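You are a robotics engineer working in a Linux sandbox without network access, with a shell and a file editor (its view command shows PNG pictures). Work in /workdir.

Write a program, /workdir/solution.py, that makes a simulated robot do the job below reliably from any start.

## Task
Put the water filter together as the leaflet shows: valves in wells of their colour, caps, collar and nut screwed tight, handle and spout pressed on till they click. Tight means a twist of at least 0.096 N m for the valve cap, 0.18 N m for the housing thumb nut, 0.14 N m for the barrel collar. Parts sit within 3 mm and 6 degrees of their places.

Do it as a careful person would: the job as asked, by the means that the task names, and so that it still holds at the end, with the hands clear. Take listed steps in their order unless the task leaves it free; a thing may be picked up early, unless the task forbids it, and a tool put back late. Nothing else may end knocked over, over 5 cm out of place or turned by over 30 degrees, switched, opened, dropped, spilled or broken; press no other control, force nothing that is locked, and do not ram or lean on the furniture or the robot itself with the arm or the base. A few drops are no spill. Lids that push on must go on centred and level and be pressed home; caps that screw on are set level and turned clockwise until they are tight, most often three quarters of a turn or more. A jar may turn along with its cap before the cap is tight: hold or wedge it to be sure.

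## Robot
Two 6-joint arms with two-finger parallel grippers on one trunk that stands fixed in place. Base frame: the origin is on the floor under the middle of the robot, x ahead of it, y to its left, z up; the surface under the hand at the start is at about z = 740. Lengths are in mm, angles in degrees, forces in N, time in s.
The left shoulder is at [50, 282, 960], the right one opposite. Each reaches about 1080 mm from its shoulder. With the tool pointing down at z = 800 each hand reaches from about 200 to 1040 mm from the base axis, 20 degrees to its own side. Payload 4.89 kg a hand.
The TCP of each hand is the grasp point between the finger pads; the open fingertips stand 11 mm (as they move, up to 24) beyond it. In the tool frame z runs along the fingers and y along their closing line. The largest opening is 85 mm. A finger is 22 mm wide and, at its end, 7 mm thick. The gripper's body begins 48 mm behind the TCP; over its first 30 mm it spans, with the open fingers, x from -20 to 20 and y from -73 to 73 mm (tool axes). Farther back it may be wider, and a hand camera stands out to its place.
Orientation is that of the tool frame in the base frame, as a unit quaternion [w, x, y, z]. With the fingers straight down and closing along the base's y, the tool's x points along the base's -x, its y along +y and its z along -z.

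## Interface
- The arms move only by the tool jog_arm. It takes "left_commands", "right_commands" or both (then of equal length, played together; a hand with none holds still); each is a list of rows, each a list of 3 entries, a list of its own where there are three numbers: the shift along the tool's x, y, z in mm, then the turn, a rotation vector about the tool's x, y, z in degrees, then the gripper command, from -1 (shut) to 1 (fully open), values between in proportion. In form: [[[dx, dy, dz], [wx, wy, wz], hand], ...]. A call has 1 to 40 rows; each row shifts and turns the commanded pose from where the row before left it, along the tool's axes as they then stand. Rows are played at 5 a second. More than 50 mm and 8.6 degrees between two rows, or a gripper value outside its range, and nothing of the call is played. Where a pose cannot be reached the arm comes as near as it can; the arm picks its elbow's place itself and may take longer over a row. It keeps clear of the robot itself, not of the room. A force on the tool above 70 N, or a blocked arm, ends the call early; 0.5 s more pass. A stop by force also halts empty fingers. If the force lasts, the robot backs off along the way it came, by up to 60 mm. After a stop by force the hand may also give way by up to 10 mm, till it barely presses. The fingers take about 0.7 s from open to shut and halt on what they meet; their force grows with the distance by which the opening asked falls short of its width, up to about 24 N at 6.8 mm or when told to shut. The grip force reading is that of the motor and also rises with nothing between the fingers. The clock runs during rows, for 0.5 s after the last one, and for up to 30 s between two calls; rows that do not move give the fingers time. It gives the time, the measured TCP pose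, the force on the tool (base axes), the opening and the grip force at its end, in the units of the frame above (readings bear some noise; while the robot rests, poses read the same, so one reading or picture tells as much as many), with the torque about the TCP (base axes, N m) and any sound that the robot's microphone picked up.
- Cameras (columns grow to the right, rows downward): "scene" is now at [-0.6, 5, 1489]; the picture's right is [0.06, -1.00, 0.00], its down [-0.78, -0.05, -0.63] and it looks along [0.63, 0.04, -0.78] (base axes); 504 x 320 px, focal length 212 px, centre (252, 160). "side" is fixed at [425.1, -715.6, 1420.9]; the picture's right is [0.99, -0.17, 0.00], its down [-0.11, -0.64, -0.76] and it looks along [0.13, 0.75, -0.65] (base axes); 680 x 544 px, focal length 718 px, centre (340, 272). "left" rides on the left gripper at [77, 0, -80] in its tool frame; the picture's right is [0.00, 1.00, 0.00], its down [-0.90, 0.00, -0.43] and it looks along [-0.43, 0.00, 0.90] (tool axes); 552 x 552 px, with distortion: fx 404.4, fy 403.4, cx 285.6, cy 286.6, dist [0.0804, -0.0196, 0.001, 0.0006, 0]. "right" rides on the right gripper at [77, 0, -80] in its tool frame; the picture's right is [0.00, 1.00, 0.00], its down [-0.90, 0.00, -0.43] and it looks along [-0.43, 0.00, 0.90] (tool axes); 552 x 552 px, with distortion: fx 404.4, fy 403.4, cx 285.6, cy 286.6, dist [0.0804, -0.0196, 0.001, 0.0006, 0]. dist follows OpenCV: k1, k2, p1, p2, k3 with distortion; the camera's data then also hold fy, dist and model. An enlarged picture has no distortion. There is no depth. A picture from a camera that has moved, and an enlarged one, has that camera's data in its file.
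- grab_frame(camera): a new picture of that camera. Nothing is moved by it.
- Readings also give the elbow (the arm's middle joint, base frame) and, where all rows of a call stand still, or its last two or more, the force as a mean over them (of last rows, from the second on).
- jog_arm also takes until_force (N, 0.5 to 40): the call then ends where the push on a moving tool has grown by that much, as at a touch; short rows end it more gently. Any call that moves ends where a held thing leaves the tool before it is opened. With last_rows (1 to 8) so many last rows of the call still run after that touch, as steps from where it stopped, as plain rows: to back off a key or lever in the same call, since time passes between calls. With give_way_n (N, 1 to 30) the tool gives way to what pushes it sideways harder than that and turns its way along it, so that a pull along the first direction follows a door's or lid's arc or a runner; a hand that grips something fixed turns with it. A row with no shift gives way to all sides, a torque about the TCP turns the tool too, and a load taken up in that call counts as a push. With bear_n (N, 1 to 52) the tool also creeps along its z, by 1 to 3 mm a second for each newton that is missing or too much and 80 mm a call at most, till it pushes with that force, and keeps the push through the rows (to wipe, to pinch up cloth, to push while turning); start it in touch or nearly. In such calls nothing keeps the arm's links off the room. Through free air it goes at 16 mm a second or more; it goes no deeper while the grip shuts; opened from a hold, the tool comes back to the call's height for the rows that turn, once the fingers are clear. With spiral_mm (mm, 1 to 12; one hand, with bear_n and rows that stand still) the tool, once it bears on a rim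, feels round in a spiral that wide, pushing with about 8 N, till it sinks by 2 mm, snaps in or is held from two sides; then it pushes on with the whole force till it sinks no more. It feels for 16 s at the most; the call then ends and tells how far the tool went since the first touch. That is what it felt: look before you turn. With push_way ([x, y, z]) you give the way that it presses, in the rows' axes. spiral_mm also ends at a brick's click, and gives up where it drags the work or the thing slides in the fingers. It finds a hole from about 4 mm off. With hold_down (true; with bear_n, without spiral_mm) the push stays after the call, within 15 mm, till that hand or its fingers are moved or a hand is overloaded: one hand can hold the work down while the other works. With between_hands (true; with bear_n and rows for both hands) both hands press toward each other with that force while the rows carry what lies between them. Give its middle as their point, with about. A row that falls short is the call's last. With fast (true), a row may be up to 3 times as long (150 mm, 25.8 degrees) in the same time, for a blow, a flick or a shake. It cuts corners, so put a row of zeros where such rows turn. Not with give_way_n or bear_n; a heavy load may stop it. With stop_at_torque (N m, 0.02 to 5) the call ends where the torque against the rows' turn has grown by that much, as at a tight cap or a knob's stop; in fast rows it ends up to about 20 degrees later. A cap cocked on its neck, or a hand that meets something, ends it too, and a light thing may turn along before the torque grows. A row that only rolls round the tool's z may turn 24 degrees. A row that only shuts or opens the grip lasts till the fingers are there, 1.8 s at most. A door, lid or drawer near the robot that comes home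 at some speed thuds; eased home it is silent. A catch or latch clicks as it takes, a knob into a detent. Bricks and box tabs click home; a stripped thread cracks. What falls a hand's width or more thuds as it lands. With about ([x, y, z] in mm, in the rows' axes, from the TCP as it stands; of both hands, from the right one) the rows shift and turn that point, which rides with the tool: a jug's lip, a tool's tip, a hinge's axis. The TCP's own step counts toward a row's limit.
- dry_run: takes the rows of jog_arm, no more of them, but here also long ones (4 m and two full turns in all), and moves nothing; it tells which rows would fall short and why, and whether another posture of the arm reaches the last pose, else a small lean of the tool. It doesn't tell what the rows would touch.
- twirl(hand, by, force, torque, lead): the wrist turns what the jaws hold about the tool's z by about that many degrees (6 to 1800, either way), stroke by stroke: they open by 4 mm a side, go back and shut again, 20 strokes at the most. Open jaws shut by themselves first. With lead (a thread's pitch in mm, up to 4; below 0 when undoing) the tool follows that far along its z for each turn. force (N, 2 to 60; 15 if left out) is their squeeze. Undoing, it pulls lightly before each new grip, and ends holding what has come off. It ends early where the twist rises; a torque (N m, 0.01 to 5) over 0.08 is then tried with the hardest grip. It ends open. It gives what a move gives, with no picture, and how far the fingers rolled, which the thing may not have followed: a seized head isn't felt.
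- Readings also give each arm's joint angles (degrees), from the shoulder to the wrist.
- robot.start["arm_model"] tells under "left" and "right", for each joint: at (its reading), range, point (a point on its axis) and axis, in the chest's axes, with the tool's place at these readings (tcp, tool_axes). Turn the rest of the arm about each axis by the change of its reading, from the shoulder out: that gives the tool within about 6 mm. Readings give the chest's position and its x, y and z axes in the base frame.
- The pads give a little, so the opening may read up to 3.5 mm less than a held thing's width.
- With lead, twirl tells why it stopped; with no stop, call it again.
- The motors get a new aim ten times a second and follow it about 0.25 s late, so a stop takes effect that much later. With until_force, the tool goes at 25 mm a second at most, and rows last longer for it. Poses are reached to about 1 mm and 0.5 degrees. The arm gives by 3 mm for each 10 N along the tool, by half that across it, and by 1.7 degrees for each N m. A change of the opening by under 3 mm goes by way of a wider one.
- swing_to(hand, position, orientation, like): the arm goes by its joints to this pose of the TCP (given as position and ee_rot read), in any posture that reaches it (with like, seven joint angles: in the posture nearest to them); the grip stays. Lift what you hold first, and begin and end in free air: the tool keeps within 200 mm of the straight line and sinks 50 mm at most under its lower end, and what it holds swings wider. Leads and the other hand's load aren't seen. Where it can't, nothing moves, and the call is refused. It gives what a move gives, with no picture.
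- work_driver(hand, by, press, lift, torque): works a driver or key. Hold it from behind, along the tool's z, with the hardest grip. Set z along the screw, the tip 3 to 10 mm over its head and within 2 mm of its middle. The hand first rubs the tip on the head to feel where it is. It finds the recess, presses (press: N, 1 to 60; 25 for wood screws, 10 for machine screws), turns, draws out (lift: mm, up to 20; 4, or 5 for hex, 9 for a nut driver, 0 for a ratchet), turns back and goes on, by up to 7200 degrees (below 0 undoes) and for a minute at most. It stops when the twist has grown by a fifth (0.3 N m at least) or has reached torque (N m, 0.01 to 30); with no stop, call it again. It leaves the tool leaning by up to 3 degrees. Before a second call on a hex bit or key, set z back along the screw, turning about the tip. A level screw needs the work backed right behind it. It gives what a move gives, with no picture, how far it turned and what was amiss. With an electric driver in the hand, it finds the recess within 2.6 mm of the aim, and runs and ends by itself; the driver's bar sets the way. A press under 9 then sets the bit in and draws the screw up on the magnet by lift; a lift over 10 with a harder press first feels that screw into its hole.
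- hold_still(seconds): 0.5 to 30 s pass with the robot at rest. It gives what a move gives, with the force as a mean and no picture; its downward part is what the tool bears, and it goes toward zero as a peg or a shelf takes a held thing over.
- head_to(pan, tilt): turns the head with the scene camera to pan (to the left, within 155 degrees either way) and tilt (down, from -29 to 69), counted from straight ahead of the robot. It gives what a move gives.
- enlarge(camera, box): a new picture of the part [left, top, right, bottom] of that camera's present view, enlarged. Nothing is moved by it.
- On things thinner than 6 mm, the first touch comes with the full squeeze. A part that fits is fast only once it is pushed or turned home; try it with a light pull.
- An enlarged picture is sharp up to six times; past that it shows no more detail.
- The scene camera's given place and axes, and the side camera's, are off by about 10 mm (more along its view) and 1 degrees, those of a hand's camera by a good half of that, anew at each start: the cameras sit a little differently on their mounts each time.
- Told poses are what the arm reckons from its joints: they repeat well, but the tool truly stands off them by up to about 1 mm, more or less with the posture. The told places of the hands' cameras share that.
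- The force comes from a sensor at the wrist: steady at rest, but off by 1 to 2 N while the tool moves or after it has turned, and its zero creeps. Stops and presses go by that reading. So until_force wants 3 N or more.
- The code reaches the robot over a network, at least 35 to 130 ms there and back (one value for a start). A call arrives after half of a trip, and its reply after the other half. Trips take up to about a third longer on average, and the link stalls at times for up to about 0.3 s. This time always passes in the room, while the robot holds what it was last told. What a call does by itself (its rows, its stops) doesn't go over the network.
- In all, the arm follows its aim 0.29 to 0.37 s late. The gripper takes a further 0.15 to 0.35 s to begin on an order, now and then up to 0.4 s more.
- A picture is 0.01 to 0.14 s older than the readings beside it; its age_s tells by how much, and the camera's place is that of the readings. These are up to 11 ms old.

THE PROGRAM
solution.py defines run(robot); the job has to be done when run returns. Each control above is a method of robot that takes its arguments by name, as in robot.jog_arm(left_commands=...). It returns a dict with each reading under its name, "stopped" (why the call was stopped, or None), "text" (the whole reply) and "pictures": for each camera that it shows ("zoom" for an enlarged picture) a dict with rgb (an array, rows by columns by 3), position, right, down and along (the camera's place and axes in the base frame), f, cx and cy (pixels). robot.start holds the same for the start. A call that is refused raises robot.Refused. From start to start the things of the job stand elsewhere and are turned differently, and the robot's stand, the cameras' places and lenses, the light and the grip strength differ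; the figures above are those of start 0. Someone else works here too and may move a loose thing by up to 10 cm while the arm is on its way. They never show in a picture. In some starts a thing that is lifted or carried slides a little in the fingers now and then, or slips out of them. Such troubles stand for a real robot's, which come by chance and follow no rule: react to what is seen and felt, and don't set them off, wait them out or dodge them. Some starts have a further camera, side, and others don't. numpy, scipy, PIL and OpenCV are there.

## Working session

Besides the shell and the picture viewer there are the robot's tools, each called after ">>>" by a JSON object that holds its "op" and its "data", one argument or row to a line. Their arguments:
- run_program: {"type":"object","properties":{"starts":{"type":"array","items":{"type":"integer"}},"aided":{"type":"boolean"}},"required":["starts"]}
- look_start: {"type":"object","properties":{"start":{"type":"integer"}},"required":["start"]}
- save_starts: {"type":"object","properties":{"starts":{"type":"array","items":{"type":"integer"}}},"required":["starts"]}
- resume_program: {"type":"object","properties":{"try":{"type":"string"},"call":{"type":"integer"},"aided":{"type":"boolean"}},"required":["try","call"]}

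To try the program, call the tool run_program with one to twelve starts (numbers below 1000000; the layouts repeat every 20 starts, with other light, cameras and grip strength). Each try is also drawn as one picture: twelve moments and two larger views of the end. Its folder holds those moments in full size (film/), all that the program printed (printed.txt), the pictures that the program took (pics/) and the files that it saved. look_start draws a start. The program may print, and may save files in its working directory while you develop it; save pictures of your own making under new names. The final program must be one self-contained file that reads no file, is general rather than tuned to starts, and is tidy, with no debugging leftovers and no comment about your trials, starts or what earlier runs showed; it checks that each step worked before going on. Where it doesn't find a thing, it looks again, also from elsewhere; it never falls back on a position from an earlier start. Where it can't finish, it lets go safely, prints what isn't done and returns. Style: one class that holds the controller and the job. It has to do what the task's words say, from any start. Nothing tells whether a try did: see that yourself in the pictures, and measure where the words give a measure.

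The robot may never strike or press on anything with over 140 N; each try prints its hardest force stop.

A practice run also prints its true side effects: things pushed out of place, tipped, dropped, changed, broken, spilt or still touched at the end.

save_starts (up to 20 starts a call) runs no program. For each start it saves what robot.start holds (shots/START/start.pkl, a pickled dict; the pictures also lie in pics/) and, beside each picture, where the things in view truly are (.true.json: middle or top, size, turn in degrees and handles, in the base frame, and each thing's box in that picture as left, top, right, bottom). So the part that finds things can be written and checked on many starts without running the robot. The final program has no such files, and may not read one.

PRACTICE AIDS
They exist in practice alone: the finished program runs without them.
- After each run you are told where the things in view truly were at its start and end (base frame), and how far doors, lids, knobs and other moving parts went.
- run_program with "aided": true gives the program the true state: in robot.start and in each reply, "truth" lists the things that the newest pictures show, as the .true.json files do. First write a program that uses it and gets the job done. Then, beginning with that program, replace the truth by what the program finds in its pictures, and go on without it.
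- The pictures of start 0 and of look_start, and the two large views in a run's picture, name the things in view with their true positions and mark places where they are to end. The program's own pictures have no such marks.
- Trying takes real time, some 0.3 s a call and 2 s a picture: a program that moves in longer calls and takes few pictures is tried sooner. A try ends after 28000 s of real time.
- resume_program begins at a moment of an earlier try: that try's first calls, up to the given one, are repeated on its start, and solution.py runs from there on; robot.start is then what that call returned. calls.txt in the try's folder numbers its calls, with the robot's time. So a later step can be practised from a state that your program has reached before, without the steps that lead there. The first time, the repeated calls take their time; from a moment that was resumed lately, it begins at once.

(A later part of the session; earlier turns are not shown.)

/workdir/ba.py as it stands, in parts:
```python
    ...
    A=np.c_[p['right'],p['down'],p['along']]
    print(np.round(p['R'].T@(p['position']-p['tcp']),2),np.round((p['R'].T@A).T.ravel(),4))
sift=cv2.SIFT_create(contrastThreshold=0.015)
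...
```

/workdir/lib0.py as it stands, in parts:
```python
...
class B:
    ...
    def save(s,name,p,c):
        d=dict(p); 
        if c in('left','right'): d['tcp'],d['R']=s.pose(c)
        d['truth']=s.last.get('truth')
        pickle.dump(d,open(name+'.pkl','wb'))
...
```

View /workdir/v/m.png

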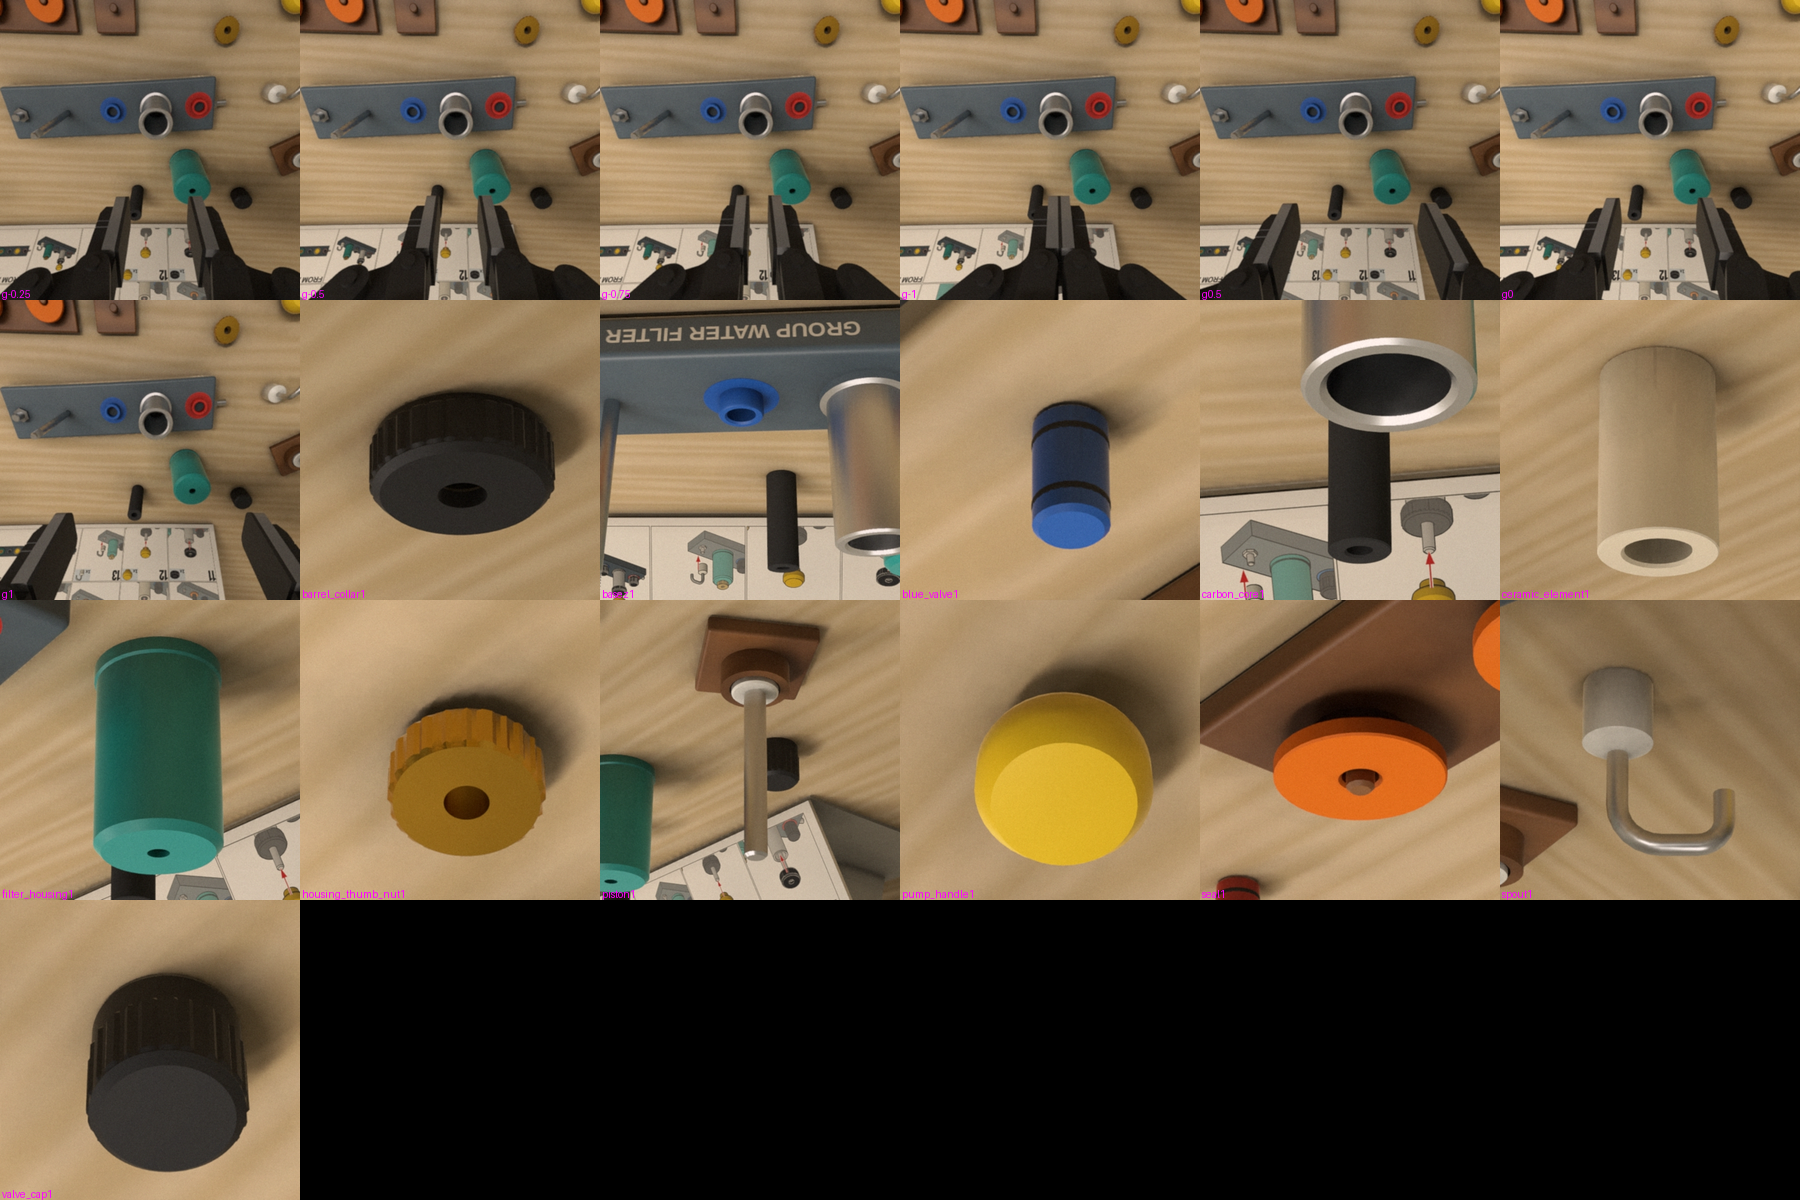

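```bash
mkdir -p /workdir/src; cd /workdir; cat > src/a_geom.py <<'E'
from types import SimpleNamespace as Bag

import cv2
import numpy as np
from scipy.spatial.transform import Rotation

# ---------------------------------------------------------------- geometry


def spin(vector):
    """Rotation matrix of a rotation vector in degrees."""
    return cv2.Rodrigues(np.radians(np.array(vector, float)))[0]


def frame(position=(0, 0, 0), axes=None):
    pose = np.eye(4)
    pose[:3, 3] = position
    if axes is not None:
        pose[:3, :3] = axes
    return pose


def upright(x, y, z, yaw=0.0):
    return frame((x, y, z), spin((0, 0, yaw)))


def inverse(pose):
    return frame(-pose[:3, :3].T @ pose[:3, 3], pose[:3, :3].T)


def carry(pose, points):
    return np.asarray(points, float) @ pose[:3, :3].T + pose[:3, 3]


def unit(vectors):
    return vectors / (np.linalg.norm(vectors, axis=-1, keepdims=True) + 1e-12)


def wrap(angle):
    return (angle + 180.0) % 360.0 - 180.0


def gap(a, b):
    """Distance of two places as seen from above."""
    return float(np.hypot(a[0] - b[0], a[1] - b[1]))


E
cat > src/c_edges.py <<'E'
# ---------------------------------------------------------------- fitting shapes to pictures


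def make_view(picture):
    """A picture freed of distortion, with the place that its camera is told to have."""
    rgb = np.asarray(picture["rgb"], np.float32)
    f, cx, cy = picture["f"], picture["cx"] - 0.5, picture["cy"] - 0.5
    if picture.get("dist") is not None:
        lens = np.array([[f, 0, cx], [0, picture.get("fy", f), cy], [0, 0, 1]])
        ideal = np.array([[f, 0, cx], [0, f, cy], [0, 0, 1]])
        maps = cv2.initUndistortRectifyMap(lens, np.array(picture["dist"], float), None, ideal,
                                           rgb.shape[1::-1], cv2.CV_32FC1)
        rgb = cv2.remap(rgb, *maps, cv2.INTER_CUBIC, borderMode=cv2.BORDER_REPLICATE).clip(0, 255)
    axes = Rotation.from_matrix(np.c_[picture["right"], picture["down"], picture["along"]]).as_matrix()
    told = frame(picture["position"], axes)
    return Bag(rgb=rgb, f=f, centre=np.array([cx, cy]), told=told, pose=told,
               free=np.ones(rgb.shape[:2], np.uint8))


def project(view, points):
    """Pixels of points given in the camera's frame."""
    return view.centre + view.f * points[..., :2] / np.maximum(points[..., 2:], 1.0)


def lookup(image, pixels, smooth=True):
    """Values of an image at pixels of any array shape; zero outside of it."""
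    flat = pixels.reshape(-1, 2).astype(np.float32)
    grid = np.resize(flat, (len(flat) // 1024 + 1, 1024, 2))
    found = cv2.remap(image, grid, None, cv2.INTER_LINEAR if smooth else cv2.INTER_NEAREST)
    return found.reshape((-1,) + image.shape[2:])[:len(flat)].reshape(pixels.shape[:-1] + image.shape[2:])


def unhidden(shape, points, eye):
    """Which points are not behind a turned body of the shape, seen from the eye."""
    cones = np.array([(x, *a, *b) for x, profile in shape.lathes for a, b in zip(profile, profile[1:])], float)
    x, r0, z0, r1, z1 = cones.T
    z1 = np.where(z1 == z0, z0 + 1e-3, z1)
    ray = unit(eye - points)
    px, py, pz = points[:, :1] - x, points[:, 1:2], points[:, 2:]
    dx, dy, dz = ray[:, :1], ray[:, 1:2], ray[:, 2:]
    slope = (r1 - r0) / (z1 - z0)
    radius = r0 + slope * (pz - z0)
    a = dx ** 2 + dy ** 2 - (slope * dz) ** 2 + 1e-12
    b = px * dx + py * dy - radius * slope * dz
    square = b ** 2 - a * (px ** 2 + py ** 2 - radius ** 2)
    hit = np.zeros(square.shape, bool)
    for sign in (-1, 1):
        way = (-b + sign * np.sqrt(np.maximum(square, 0))) / a
        share = (pz + way * dz - z0) / (z1 - z0)
        hit |= (square > 0) & (way > 0.3) & (share >= 0) & (share <= 1)
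    return ~hit.any(1)


def outline(shape, eye, step):
    """Points and directions of the edges that a shape shows to an eye, in the shape's frame."""
    points, ways = [], []
    for x, profile in shape.lathes:
        for r, z in set(profile):
            if r > 0:
                angle = np.linspace(0, 2 * np.pi, max(12, int(6.3 * r / step)), endpoint=False)
                points.append(np.c_[x + r * np.cos(angle), r * np.sin(angle), z + 0 * angle])
                ways.append(np.c_[-np.sin(angle), np.cos(angle), 0 * angle])
        far, bearing = np.hypot(eye[0] - x, eye[1]), np.arctan2(eye[1], eye[0] - x)
        for (r0, z0), (r1, z1) in zip(profile, profile[1:]):
            level = r0 + (r1 - r0) * (eye[2] - z0) / max(z1 - z0, 1e-6)
            if z1 - z0 > 2 and abs(level) < far:
                for angle in bearing + np.arccos(level / far) * np.array([-1, 1]):
                    low, high = (np.array([x + r * np.cos(angle), r * np.sin(angle), z])
                                 for r, z in ((r0, z0), (r1, z1)))
                    count = max(1, int((z1 - z0) * far / np.hypot(far, eye[2] - z0) / step))
                    points.append(low + np.outer((np.arange(count) + 0.5) / count, high - low))
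                    ways.append(np.tile(unit(high - low), (count, 1)))
    for radius, path in shape.tubes:
        middle, way = (path[1:] + path[:-1]) / 2, unit(np.diff(path, axis=0))
        side = radius * unit(np.cross(way, eye - middle))
        points += [middle + side, middle - side]
        ways += [way, way]
    points, ways = np.vstack(points), np.vstack(ways)
    seen = unhidden(shape, points, eye)
    return points[seen], ways[seen]


def edges_in(view, shape, pose):
    """Visible edge points of a shape at a pose in the camera's frame, their pixels and normals."""
    eye = inverse(pose)[:3, 3]
    points, ways = outline(shape, eye, max(0.7, 1.5 * np.linalg.norm(eye) / view.f))
    pixels = project(view, carry(pose, points))
    along = unit(project(view, carry(pose, points + 0.1 * ways)) - pixels)
    inside = ((pixels > 5) & (pixels < np.array(view.free.shape[::-1]) - 6)).all(1)
    keep = inside & (lookup(view.free, pixels, False) > 0)
    return Bag(points=points[keep], pixels=pixels[keep], normals=along[keep][:, ::-1] * [1, -1],
               share=keep.mean() if len(keep) else 0.0)


def contrast(before, after):
    """Strength of the step between two colours, weighted up in the dark."""
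    return np.linalg.norm(after - before, axis=-1) / np.sqrt((after + before).mean(-1) / 2 + 12)


def crossings(view, edges, reach):
    """Offsets along each normal of the four strongest steps in colour (far off where there is none)."""
    offsets = np.arange(-reach - 1.5, reach + 1.6, 0.5)
    line = edges.pixels[:, None] + offsets[:, None] * edges.normals[:, None]
    beside = edges.normals[:, None, ::-1] * [1, -1]
    colour = sum(lookup(view.rgb, line + k * beside) for k in (-1.2, 0, 1.2)) / 3
    power = contrast(colour[:, :-4], colour[:, 4:])
    left, middle, right = power[:, :-2], power[:, 1:-1], power[:, 2:]
    around = cv2.dilate(middle, np.ones((1, 11), np.uint8))
    peak = (middle >= left) & (middle > right) & (middle > 1.0) & (middle > 0.3 * around)
    place = offsets[3:-3] + 0.25 * (left - right) / np.minimum(left - 2 * middle + right, -1e-6)
    best = np.argsort(-middle * peak, axis=1)[:, :4]
    return (np.take_along_axis(np.where(peak, place, 99.0), best, 1),
            np.take_along_axis(np.minimum(middle / 3.0, 1.0), best, 1))


def fit(sights, start, leeway, reaches=(4, 2.5), mean=None):
    """Parameters that lay the shapes' edges on the pictures' edges.

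    Each sight is (view, shape, function from the parameters to the shape's pose in the camera's
    frame). Leeway is how far each parameter may be expected to lie from its mean.
    """
    x, leeway = np.array(start, float), np.array(leeway, float)
    mean = x.copy() if mean is None else np.array(mean, float)
    result = Bag(x=x, match=0.0, share=0.0, spread=leeway)
    for reach in reaches:
        slopes, places, powers, shares = [], [], [], []
        for view, shape, pose_of in sights:
            edges = edges_in(view, shape, pose_of(x))
            shares.append(edges.share)
            if len(edges.points) < 8:
                continue
            moved = [project(view, carry(pose_of(x + 0.01 * e), edges.points)) for e in np.eye(len(x))]
            slopes.append(np.stack([((m - edges.pixels) * edges.normals).sum(1) / 0.01 for m in moved], 1))
            place, power = crossings(view, edges, reach)
            places.append(place)
            powers.append(power)
        if not slopes:
            return result
        slope, place, power = np.vstack(slopes), np.vstack(places), np.vstack(powers)
        change, rows = np.zeros(len(x)), np.arange(len(slope))
        for scale in np.geomspace(reach / 2, 0.5, 8):
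            miss = place - (slope @ change)[:, None]
            weights = power / (1 + (miss / scale) ** 2) ** 2
            pick = weights.argmax(1)
            weight = 2.0 * weights[rows, pick]
            normal = slope.T @ (slope * weight[:, None]) + np.diag(leeway ** -2)
            change = np.linalg.solve(normal, slope.T @ (weight * place[rows, pick]) + (mean - x) / leeway ** 2)
        x = x + change
        result = Bag(x=x, match=float((np.abs(miss).min(1) < 0.9).mean()), share=float(np.mean(shares)),
                     spread=np.sqrt(np.diag(np.linalg.inv(normal))))
    return result


def edge_scores(view, shape, poses):
    """How well the picture bears out the shape's edges at each of some poses close to the first."""
    edges = edges_in(view, shape, poses[0])
    if len(edges.points) < 8:
        return np.zeros(len(poses))
    some = slice(None, None, len(edges.points) // 150 + 1)
    poses = np.asarray(poses)
    pixels = project(view, edges.points[some] @ poses[:, :3, :3].transpose(0, 2, 1) + poses[:, None, :3, 3])
    side = 1.3 * edges.normals[some]
    power = contrast(lookup(view.rgb, pixels - side), lookup(view.rgb, pixels + side))
    return (power ** 2 / (power ** 2 + 5.0)).mean(1)


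E
cat > dev.py <<'E'
import pickle,glob,sys
from PIL import Image
import numpy as np, cv2
np.set_printoptions(precision=2,suppress=True,linewidth=170)
def load(f): return pickle.load(open(f,'rb'))
def draw(G,view,items,size=500,crop=True):
    px=np.vstack([G['edges_in'](view,s,p).pixels for s,p in items]+[np.zeros((0,2))])
    H,W=view.rgb.shape[:2]
    if crop and len(px):
        lo,hi=px.min(0)-15,px.max(0)+15;c=(lo+hi)/2;w=max(hi-lo);lo=c-w/2
    else: lo=np.zeros(2);w=max(H,W)
    k=size/w
    im=cv2.warpAffine(view.rgb,np.array([[k,0,-lo[0]*k],[0,k,-lo[1]*k]]),(size,size),flags=cv2.INTER_CUBIC)
    im=(255*(im.clip(0,255)/255)**.75).astype(np.uint8)
    for q in (px-lo)*k: cv2.circle(im,(int(q[0]*16),int(q[1]*16)),10,(255,0,255),-1,cv2.LINE_AA,4)
    return im
def sheet(ims,cols,out='v/m.png'):
    h=max(i.shape[0] for i in ims);w=max(i.shape[1] for i in ims)
    S=np.zeros((h*((len(ims)+cols-1)//cols),w*cols,3),np.uint8)
    for i,m in enumerate(ims): S[h*(i//cols):h*(i//cols)+m.shape[0],w*(i%cols):w*(i%cols)+m.shape[1]]=m
    Image.fromarray(S).save(out)
E
cat > /tmp/c.py <<'E'
import sys; sys.path.insert(0,'/workdir')
from dev import *
import json
exec(open('src/a_geom.py').read()+open('src/c_edges.py').read())
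# zoom vs plain convention
fs=sorted(glob.glob('runs/005_start5/pics/*.json'))
def L(f):
    d=json.load(open(f));d['rgb']=np.array(Image.open(f[:-4]+'png').convert('RGB'));return d
for a,b in zip(fs,fs[1:]):
    if 'left' in a and 'zoom' in b:
        A,B=make_view(L(a)),make_view(L(b))
        k=B.f/A.f
        M=np.array([[k,0,B.centre[0]-k*A.centre[0]],[0,k,B.centre[1]-k*A.centre[1]]])
        w=cv2.warpAffine(A.rgb,M,B.rgb.shape[1::-1],flags=cv2.INTER_CUBIC).mean(2)
        W=np.eye(2,3,dtype=np.float32)
        cc,W=cv2.findTransformECC(cv2.GaussianBlur(B.rgb.mean(2),(0,0),k*.7),w,W,cv2.MOTION_AFFINE,(3,100,1e-6),None,1)
        print(round(k,2),round(cc,3),(W@[276,276,1]-276)/k,(np.diag(W)-1)*1000,L(b).get('fy'),A.told[:3,3]-B.told[:3,3])
print({k:v for k,v in L(a).items() if k!='rgb'})
E
python3 /tmp/c.py
```

```text
2.74 0.988 [-0.    0.07] [ 0.84 -1.02] None [0. 0. 0.]
7.67 0.997 [0.37 0.03] [ -2.85 -12.46] None [0. 0. 0.]
8.11 0.998 [0.24 0.08] [-12.03 -17.55] None [0. 0. 0.]
5.52 0.997 [0.41 0.05] [ 4.75 -4.34] None [0. 0. 0.]
7.08 0.997 [0.22 0.33] [ -8.66 -20.53] None [0. 0. 0.]
2.83 0.987 [0.12 0.04] [1.46 4.62] None [0. 0. 0.]
3.79 0.991 [-0.02  0.16] [ 1.22 -2.61] None [0. 0. 0.]
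4.6 0.981 [0.03 0.09] [-0.57 -7.51] None [0. 0. 0.]
6.2 0.978 [0.02 0.22] [ 4.29 -7.98] None [0. 0. 0.]
6.27 0.988 [ 0.18 -0.09] [-2.55  7.5 ] None [0. 0. 0.]
6.42 0.993 [ 0.37 -0.02] [-7.9  -1.43] None [0. 0. 0.]
7.88 0.988 [0.44 0.12] [4.08 6.5 ] None [0. 0. 0.]
8.47 0.992 [0.56 0.  ] [-7.03 -4.83] None [0. 0. 0.]
3.62 0.993 [0.21 0.02] [-7.37 -2.83] None [0. 0. 0.]
4.84 0.995 [-0.01  0.17] [-1.18 -1.94] None [0. 0. 0.]
4.22 0.994 [0.1  0.16] [-10.85  -5.41] None [0. 0. 0.]
5.64 0.993 [-0.    0.01] [-6.71 -1.93] None [0. 0. 0.]
9.06 0.986 [0.1  0.23] [  8.54 -21.14] None [ 0.   0.  -0.1]
10.83 0.992 [0.23 0.24] [-30.71 -19.43] None [0. 0. 0.]
6.27 0.989 [0.14 0.03] [2.99 0.96] None [0. 0. 0.]
8.0 0.995 [0.27 0.11] [-15.43   7.51] None [0. 0. 0.]
4.25 0.99 [0.03 0.39] [ 2.85 -3.53] None [0. 0. 0.]
5.64 0.982 [-0.14  0.3 ] [ 2.31 -5.04] None [0. 0. 0.]
{'position': [318.4, 33.4, 984.4], 'right': [0.7663, 0.6425, 0.0032], 'down': [0.2455, -0.2972, 0.9227], 'along': [0.5937, -0.7064, -0.3855], 'f': 404.4, 'cx': 285.6, 'cy': 286.6, 'fy': 403.4, 'dist': [0.0804, -0.0196, 0.001, 0.0006, 0], 'model': 'radial', 'age_s': 0.047}
```

```bash
cd /workdir; cat >> dev.py <<'E'
def plane(G,view,o,ex,ey,xr,yr,k,grid=10):
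    xs=np.arange(xr[0],xr[1],1/k);ys=np.arange(yr[1],yr[0],-1/k)
    P=np.array(o)+xs[None,:,None]*np.array(ex)+ys[:,None,None]*np.array(ey)
    im=G['lookup'](view.rgb,G['project'](view,G['carry'](G['inverse'](view.pose),P)))
    im=(255*(im.clip(0,255)/255)**.75).astype(np.uint8)
    ov=im.copy()
    for x in range(int(np.ceil(xr[0]/grid)*grid),int(xr[1]),grid):
        u=int(round((x-xr[0])*k));cv2.line(ov,(u,0),(u,9999),(255,255,255),1);
    for y in range(int(np.ceil(yr[0]/grid)*grid),int(yr[1]),grid):
        u=int(round((yr[1]-y)*k));cv2.line(ov,(0,u),(9999,u),(255,255,255),1)
    im=cv2.addWeighted(im,.7,ov,.3,0)
    for x in range(int(np.ceil(xr[0]/grid)*grid),int(xr[1]),grid): cv2.putText(im,str(x),(int((x-xr[0])*k)+1,10),0,.35,(0,0,0))
    for y in range(int(np.ceil(yr[0]/grid)*grid),int(yr[1]),grid): cv2.putText(im,str(y),(1,int((yr[1]-y)*k)-1),0,.35,(0,0,0))
    return im
E
cat > /tmp/c.py <<'E'
import sys; sys.path.insert(0,'/workdir')
from dev import *
exec(open('src/a_geom.py').read()+open('src/c_edges.py').read());G=globals()
x=np.load('x5.npy');M=frame(x[:3],spin(x[3:]))
def V(n):
    v=make_view(load(f'runs/005_start5/{n}.pkl'));v.pose=v.told@M;return v
B=upright(444,46,740,-87)
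ims=[plane(G,V(f'basez{k}'),B[:3,3],B[:3,0],B[:3,2],(c-62,c+62),(0,130),5) for k,c in enumerate([-90,0,90])]
a=np.hstack(ims)
t=plane(G,V('cal01'),B[:3,3]+[0,0,28],B[:3,0],B[:3,1],(-170,170),(-50,50),5)
t=np.pad(t,((0,0),(0,a.shape[1]-t.shape[1]),(0,0)))
Image.fromarray(np.vstack([a,t])).save('v/m.png')
E
python3 /tmp/c.py
```

```text
(no output)
```

View /workdir/v/m.png

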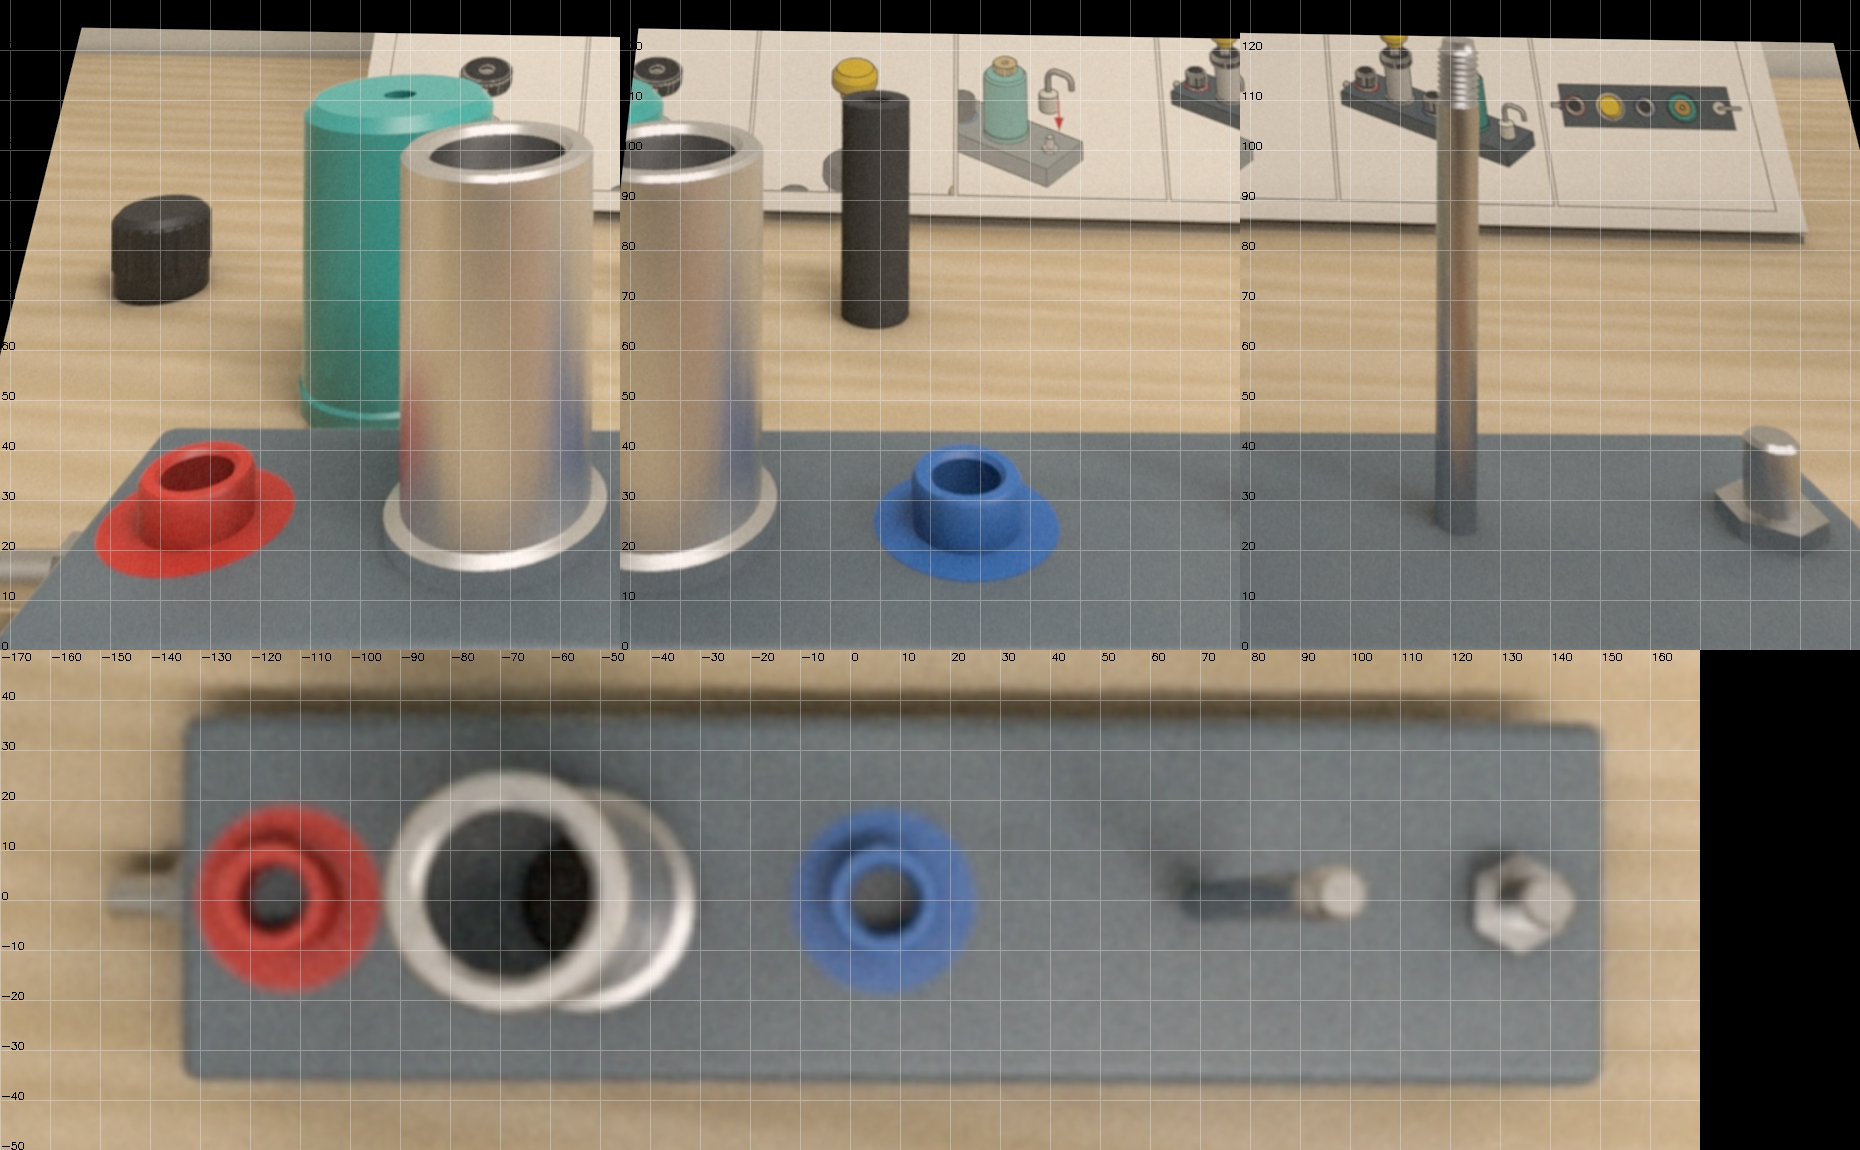

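```bash
cd /workdir; cat > shapefit.py <<'E'
from dev import *
exec(open('src/a_geom.py').read()+open('src/c_edges.py').read());G=globals()
def shapefit(views,build,p0,pose_of,q0,qle,ple=1.0,reaches=(5,4,3,2.5,2.5)):
    """build(p)->shape; pose_of(q,i)->camera-from-object"""
    names=list(p0);p=np.array([p0[k] for k in names],float);x=np.r_[p,q0];mean=x.copy();le=np.r_[np.full(len(p),ple),qle];n=len(p)
    mk=lambda x:build(Bag(**dict(zip(names,x[:n]))))
    for reach in reaches:
        S=mk(x);SL=[];PL=[];PW=[]
        Sd=[mk(x+.01*e) for e in np.eye(len(x))[:n]]
        seg=lambda S:np.array([(a,*b,*c) for a,pr in S.lathes for b,c in zip(pr,pr[1:])],float)
        c=seg(S)
        for i,v in enumerate(views):
            T=pose_of(x[n:],i);E=edges_in(v,S,T)
            if len(E.points)<8: continue
            P=E.points
            r=np.hypot(P[:,:1]-c[:,0],P[:,1:2]);d=c[:,3:5]-c[:,1:3]
            t=(((r-c[:,1])*d[:,0]+(P[:,2:]-c[:,2])*d[:,1])/((d**2).sum(1)+1e-9)).clip(0,1)
            dist=np.hypot(r-c[:,1]-t*d[:,0],P[:,2:]-c[:,2]-t*d[:,1]);j=dist.argmin(1);t=t[np.arange(len(j)),j]
            ok=(dist.min(1)<.01)[:,None]
            rad=unit(np.c_[P[:,0]-c[j,0],P[:,1],0*t]);cols=[]
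            for s in Sd:
                dc=(seg(s)-c)[j]
                Q=P+ok*(rad*(dc[:,1]*(1-t)+dc[:,3]*t)[:,None]+np.c_[dc[:,0],0*t,dc[:,2]*(1-t)+dc[:,4]*t])
                cols.append(((project(v,carry(T,Q))-E.pixels)*E.normals).sum(1)/.01)
            for e in np.eye(len(q0)):
                cols.append(((project(v,carry(pose_of(x[n:]+.01*e,i),P))-E.pixels)*E.normals).sum(1)/.01)
            pl,pw=crossings(v,E,reach);SL.append(np.stack(cols,1));PL.append(pl);PW.append(pw)
        slope,place,power=map(np.vstack,(SL,PL,PW));ch=np.zeros(len(x));rows=np.arange(len(slope))
        for scale in np.geomspace(reach/2,.5,8):
            miss=place-(slope@ch)[:,None];W=power/(1+(miss/scale)**2)**2;pk=W.argmax(1);w=2*W[rows,pk]
            N=slope.T@(slope*w[:,None])+np.diag(le**-2.)
            ch=np.linalg.solve(N,slope.T@(w*place[rows,pk])+(mean-x)/le**2)
        x=x+ch
    print('match',(abs(miss).min(1)<.9).mean().round(2),{k:round(float(a),2) for k,a in zip(names,x)})
    return mk(x),x[n:]
E
cat > /tmp/c.py <<'E'
import sys; sys.path.insert(0,'/workdir')
from shapefit import *
x=np.load('x5.npy')
names=[f'cal{k:02}' for k in range(12)]+['basez0','basez1','basez2']
pics=[load(f'runs/005_start5/{n}.pkl') for n in names]
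def build(p):
    well=[(p.disc,p.deck),(p.wo,p.deck),(p.wo,p.wz-1),(p.wt,p.wz),(p.wc,p.wz),(p.wi,p.wz-1),(p.wi,10)]
    return Bag(lathes=[(p.red,well),(0,well),(p.bx,[(p.fl,p.fz),(p.bo,p.fz),(p.bo,p.bz-1),(p.bt,p.bz),(p.bc,p.bz),(p.bi,p.bz2),(p.bi,25)]),
      (p.rx,[(p.rr,p.deck),(p.rr,p.rz-1.2),(p.rt,p.rz),(0,p.rz)]),(p.nx,[(p.nr,29),(p.nr,p.nz-1),(p.nt,p.nz),(0,p.nz)])],tubes=[])
p0=dict(disc=18.5,deck=25,wo=11,wz=35,wt=10,wc=8,wi=7,red=-120,bx=-60,fl=22,fz=29,bo=18.7,bz=100,bt=17.7,bc=15.3,bi=13.3,bz2=98,rx=65,rr=4,rz=123,rt=2.8,nx=128,nr=5,nz=42.5,nt=4)
for mode in ('tcp','cam'):
    views=[make_view(p) for p in pics]
    if mode=='tcp':
        N=frame([76.75,-.2,-79.5],np.array([[0,1,0],[-.9029,0,-.4298],[-.4298,0,.9029]]).T)
        for v,p in zip(views,pics): v.told=frame(p['tcp'],p['R'])@N
    def pose_of(q,i):
        e=q[10+6*min(i,11):][:6] if len(q)>10 else np.zeros(6)
        T=views[i].told.copy();T[:3,3]+=e[:3];T[:3,:3]=spin(e[3:])@T[:3,:3]
        return inverse(T@frame(q[:3],spin(q[3:6])))@upright(*q[6:10])
    S,q=shapefit(views,build,p0,pose_of,np.r_[x,444.3,39.5,740,-87.2],[3,3,3,.5,.5,.5,3,3,.01,1],ple=.01,reaches=(6,5,4))
    S,q=shapefit(views,build,p0,pose_of,np.r_[q,np.zeros(72)],[3,3,3,.5,.5,.5,3,3,.01,1]+[.5,.5,.5,.1,.1,.1]*12)
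    print(mode,q[:10]);print(q[10:].reshape(-1,6))
np.save('x5b.npy',q[:6])
sheet([draw(G,views[i],[(S,pose_of(q,i))],620) for i in (12,13,14)],3)
E
time python3 /tmp/c.py
```

```text
match 0.62 {'disc': 18.51, 'deck': 25.02, 'wo': 10.98, 'wz': 35.01, 'wt': 10.02, 'wc': 7.99, 'wi': 6.99, 'red': -120.0, 'bx': -60.0, 'fl': 22.02, 'fz': 28.99, 'bo': 18.73, 'bz': 100.01, 'bt': 17.71, 'bc': 15.29, 'bi': 13.29, 'bz2': 98.0, 'rx': 64.99, 'rr': 4.0, 'rz': 123.0, 'rt': 2.8, 'nx': 128.0, 'nr': 5.0, 'nz': 42.5, 'nt': 4.0}
match 0.79 {'disc': 18.59, 'deck': 25.04, 'wo': 10.4, 'wz': 34.81, 'wt': 10.39, 'wc': 6.92, 'wi': 6.89, 'red': -120.23, 'bx': -60.17, 'fl': 22.2, 'fz': 28.89, 'bo': 19.04, 'bz': 100.11, 'bt': 18.12, 'bc': 14.84, 'bi': 13.17, 'bz2': 98.46, 'rx': 64.11, 'rr': 3.92, 'rz': 121.76, 'rt': 3.04, 'nx': 127.27, 'nr': 4.97, 'nz': 42.81, 'nt': 4.2}
tcp [ -1.32  -5.67   1.56  -0.09  -0.2    0.24 444.59  39.37 740.02 -87.1 ]
[[ 0.23  0.06  0.27 -0.01  0.05 -0.03]
 [ 0.24  0.12  0.05 -0.01 -0.04 -0.04]
 [ 0.24 -0.14 -0.04 -0.02 -0.   -0.02]
 [ 0.02 -0.1  -0.06 -0.01  0.02  0.  ]
 [ 0.05  0.08 -0.11 -0.03  0.02 -0.04]
 [-0.25 -0.06 -0.19  0.02  0.06  0.04]
 [-0.05 -0.12  0.29  0.03  0.05  0.03]
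 [-0.04  0.14 -0.11 -0.    0.   -0.03]
 [ 0.05  0.13 -0.24  0.04 -0.03 -0.03]
 [-0.11 -0.19  0.12 -0.    0.04  0.06]
 [-0.02  0.14 -0.24 -0.04 -0.04  0.02]
 [-0.38 -0.06 -0.06 -0.08  0.02  0.02]]
match 0.6 {'disc': 18.51, 'deck': 25.01, 'wo': 10.99, 'wz': 35.01, 'wt': 10.01, 'wc': 7.99, 'wi': 7.0, 'red': -120.0, 'bx': -59.99, 'fl': 22.02, 'fz': 29.0, 'bo': 18.73, 'bz': 100.01, 'bt': 17.71, 'bc': 15.29, 'bi': 13.29, 'bz2': 98.0, 'rx': 64.98, 'rr': 4.01, 'rz': 123.0, 'rt': 2.8, 'nx': 128.0, 'nr': 5.0, 'nz': 42.5, 'nt': 4.0}
match 0.79 {'disc': 18.59, 'deck': 25.04, 'wo': 10.42, 'wz': 34.82, 'wt': 10.38, 'wc': 6.92, 'wi': 6.88, 'red': -120.19, 'bx': -60.13, 'fl': 22.19, 'fz': 28.88, 'bo': 19.03, 'bz': 100.07, 'bt': 18.12, 'bc': 14.84, 'bi': 13.17, 'bz2': 98.43, 'rx': 64.1, 'rr': 3.91, 'rz': 121.71, 'rt': 3.03, 'nx': 127.21, 'nr': 4.96, 'nz': 42.8, 'nt': 4.19}
cam [ -1.43  -5.6    1.71  -0.03  -0.24   0.19 444.13  38.87 740.02 -87.06]
[[ 0.21  0.05  0.21 -0.04  0.08 -0.01]
 [ 0.17  0.16  0.06 -0.09  0.02 -0.  ]
 [ 0.01 -0.07 -0.08 -0.01  0.07 -0.03]
 [-0.09 -0.24 -0.05 -0.05  0.08 -0.03]
 [ 0.   -0.01  0.06 -0.1   0.01  0.  ]
 [-0.08  0.04 -0.05 -0.14  0.01  0.  ]
 [-0.07 -0.2   0.22 -0.02  0.08  0.05]
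 [-0.03  0.15 -0.09 -0.03  0.01 -0.02]
 [-0.07 -0.04 -0.11 -0.06  0.01 -0.02]
 [ 0.13  0.11 -0.11 -0.02  0.08 -0.03]
 [-0.01  0.11 -0.19 -0.14  0.01 -0.  ]
 [-0.16 -0.02  0.01 -0.07  0.09  0.05]]
real	0m8.547s
user	0m11.271s
sys	0m0.256s
```

View /workdir/v/m.png

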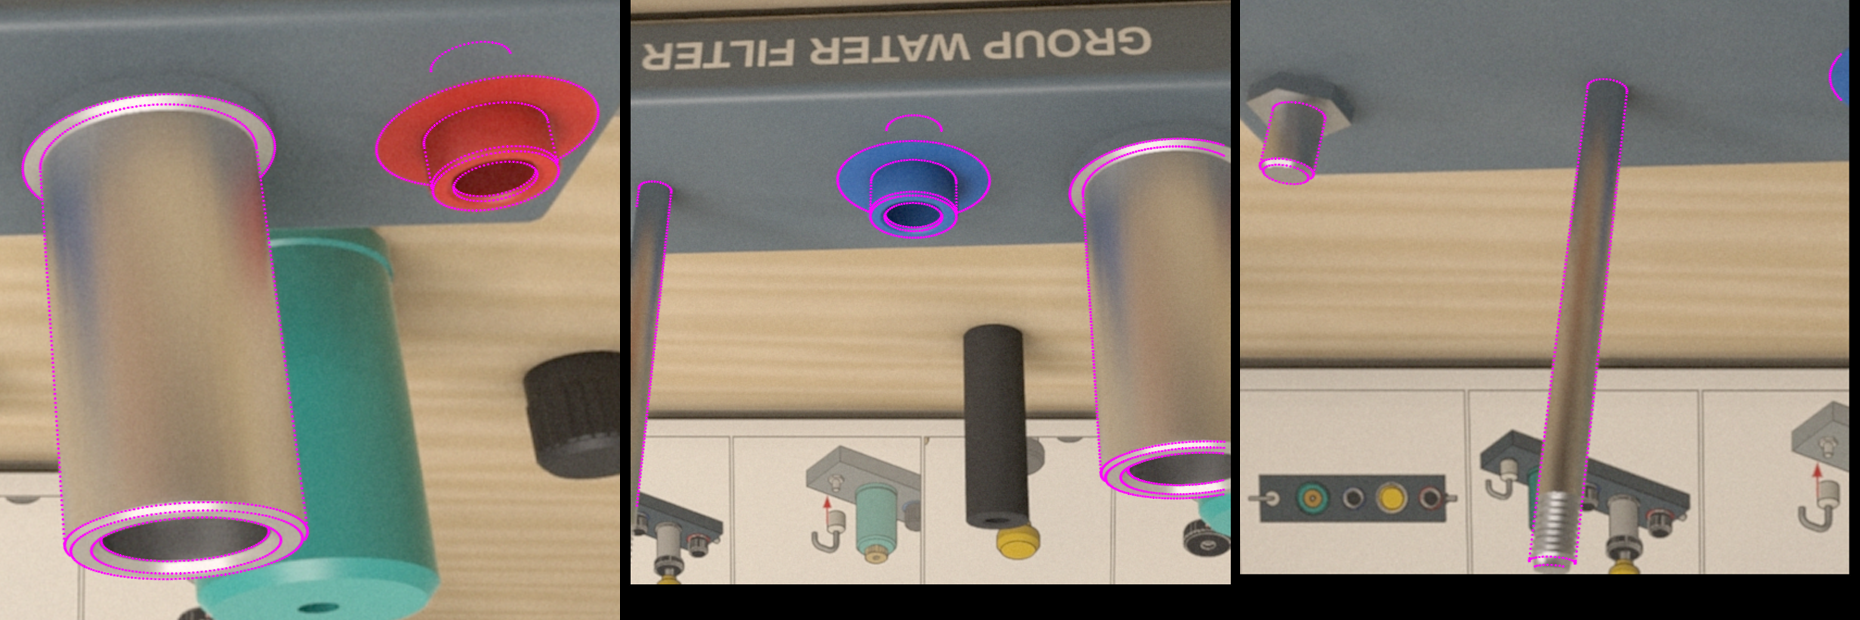

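```bash
cd /workdir; cat > /tmp/c.py <<'E'
import sys; sys.path.insert(0,'/workdir')
from shapefit import *
x=np.load('x5b.npy');M=frame(x[:3],spin(x[3:]))
def L(*pr): return Bag(lathes=[(0,list(pr))],tubes=[])
arc=lambda cx,cz,r,a,b:[(cx+r*np.cos(t),0,cz+r*np.sin(t)) for t in np.radians(np.linspace(a,b,10))]
path=np.array([(0,0,z) for z in np.arange(27,46,2.)]+arc(12,46.5,12,180,90)+[(x,0,58.5) for x in np.arange(14,22,2.)]+arc(23,46.5,12,90,0)+[(35,0,z) for z in (44,42,40)])
D={
'valve_cap':((272,164,740),dict(r=15.2,r0=15,h=26.8,rt=13.2,h2=25),lambda p:L((0,0),(p.r0,0),(p.r,p.h2),(p.rt,p.h),(0,p.h))),
'barrel_collar':((423,489,740),dict(r=24.2,r0=24,h=17,rt=22.2,h2=15,ri=6.6),lambda p:L((0,0),(p.r0,0),(p.r,p.h2),(p.rt,p.h),(p.ri,p.h),(0,p.h))),
'piston':((524,323.5,750),dict(rh=12.8,zh=16,rht=11.8,r=5.5,h=112,rt=4.2),lambda p:L((0,p.zh-1),(p.rh,p.zh-1),(p.rht,p.zh),(p.r,p.zh),(p.r,p.h-1.3),(p.rt,p.h),(0,p.h))),
'spout':((413+13.5*.875,272-13.5*.485,740),dict(r=11.5,h=24,ri=3.5),lambda p:Bag(lathes=[(0,[(0,0),(p.r,0),(p.r,p.h),(p.ri,p.h+1.5),(0,p.h+1.5)])],tubes=[(3.5,path)])),
'pump_handle':((313,266,740),dict(r=21,z1=18,z2=28,rt=16.8,h=33,r1=19),lambda p:L((0,0),(11,0),(11,12),(p.r1,13),(p.r,p.z1),(p.r,p.z2),(p.rt,p.h),(0,p.h))),
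'housing_thumb_nut':((348,189,740),dict(r=14.6,z1=4,rt=14,h=15,ri=4.3),lambda p:L((0,p.z1),(p.r,p.z1),(p.r,p.h-1),(p.rt,p.h),(p.ri,p.h),(0,p.h))),
'filter_housing':((543,149,740),dict(rl=26.5,zl=5,r=25.3,z2=80.5,rt=22.5,h=83.5,ri=4.4),lambda p:L((0,0),(p.rl,0),(p.rl,p.zl),(p.r,p.zl+.5),(p.r,p.z2),(p.rt,p.h),(p.ri,p.h),(0,p.h))),
'carbon_core':((597,66,740),dict(r=11,h=69.5,ri=4.6),lambda p:L((0,0),(p.r,0),(p.r,p.h),(p.ri,p.h-.5),(0,p.h-.5))),
'blue_valve':((244,-2,740),dict(r=6.5,h=22,rt=5.6),lambda p:L((0,.8),(p.r,.8),(p.r,p.h-.9),(p.rt,p.h),(0,p.h))),
'seal':((319,-98,758),dict(r=21,h=4.8,ri=4.7,rc=5.4,z0=.3),lambda p:L((0,p.z0),(p.r,p.z0),(p.r,p.h),(p.rc,p.h+.2),(p.ri,p.h-.5),(0,p.h-.5))),
'ceramic_element':((568,-265,740),dict(r=21,h=70,ri=11.6,rc=12.7),lambda p:L((0,0),(p.r,0),(p.r,p.h-.3),(p.rc,p.h),(p.ri,p.h-1),(0,p.h-1))),
}
ims=[]
for n,(P,p0,build) in D.items():
    views=[make_view(load(f'runs/005_start5/{n}{k}.pkl')) for k in (0,1)]
    for v in views: v.pose=v.told@M
    pose_of=lambda q,i:inverse(views[i].pose)@upright(q[0],q[1],P[2],q[2])
    r=fit([(v,build(Bag(**p0)),lambda q,i=i:pose_of(q,i)) for i,v in enumerate(views)],[*P[:2],151],[2,2,2],(10,6,4))
    print(n,r.x,end=' ')
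    S,q=shapefit(views,build,p0,pose_of,r.x,[2,2,2],reaches=(6,4,3,3))
    ims.append(draw(G,views[1],[(S,pose_of(q,1))],330))
sheet(ims,6)
E
time python3 /tmp/c.py
```

```text
valve_cap [271.78 164.42 151.01] match 0.61 {'r': 15.03, 'r0': 15.14, 'h': 25.92, 'rt': 13.05, 'h2': 23.68}
barrel_collar [422.83 489.48 151.  ] match 0.5 {'r': 24.07, 'r0': 24.58, 'h': 15.67, 'rt': 22.04, 'h2': 13.73, 'ri': 6.61}
piston [523.42 323.74 151.  ] match 0.63 {'rh': 12.91, 'zh': 16.27, 'rht': 12.09, 'r': 5.91, 'h': 111.1, 'rt': 4.34}
spout [424.69 264.8  150.74] match 0.43 {'r': 11.49, 'h': 22.27, 'ri': 3.26}
pump_handle [312.47 266.29 151.01] match 0.83 {'r': 21.01, 'z1': 15.08, 'z2': 24.23, 'rt': 16.99, 'h': 30.33, 'r1': 19.93}
housing_thumb_nut [347.68 189.34 151.01] match 0.45 {'r': 14.54, 'z1': 3.56, 'rt': 14.03, 'h': 13.95, 'ri': 4.33}
filter_housing [542.67 149.49 151.01] match 0.62 {'rl': 26.01, 'zl': 5.56, 'r': 26.01, 'z2': 78.85, 'rt': 22.99, 'h': 82.52, 'ri': 4.3}
carbon_core [596.4   65.63 151.  ] match 0.52 {'r': 10.88, 'h': 68.29, 'ri': 4.43}
blue_valve [243.67  -1.9  151.  ] match 0.57 {'r': 6.43, 'h': 22.31, 'rt': 5.48}
seal [318.53 -98.06 151.05] match 0.53 {'r': 21.0, 'h': 4.33, 'ri': 4.5, 'rc': 5.34, 'z0': -0.23}
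ceramic_element [ 567.13 -264.78  151.02] match 0.53 {'r': 21.01, 'h': 68.73, 'ri': 11.66, 'rc': 12.94}
real	0m1.607s
user	0m1.718s
sys	0m0.080s
```

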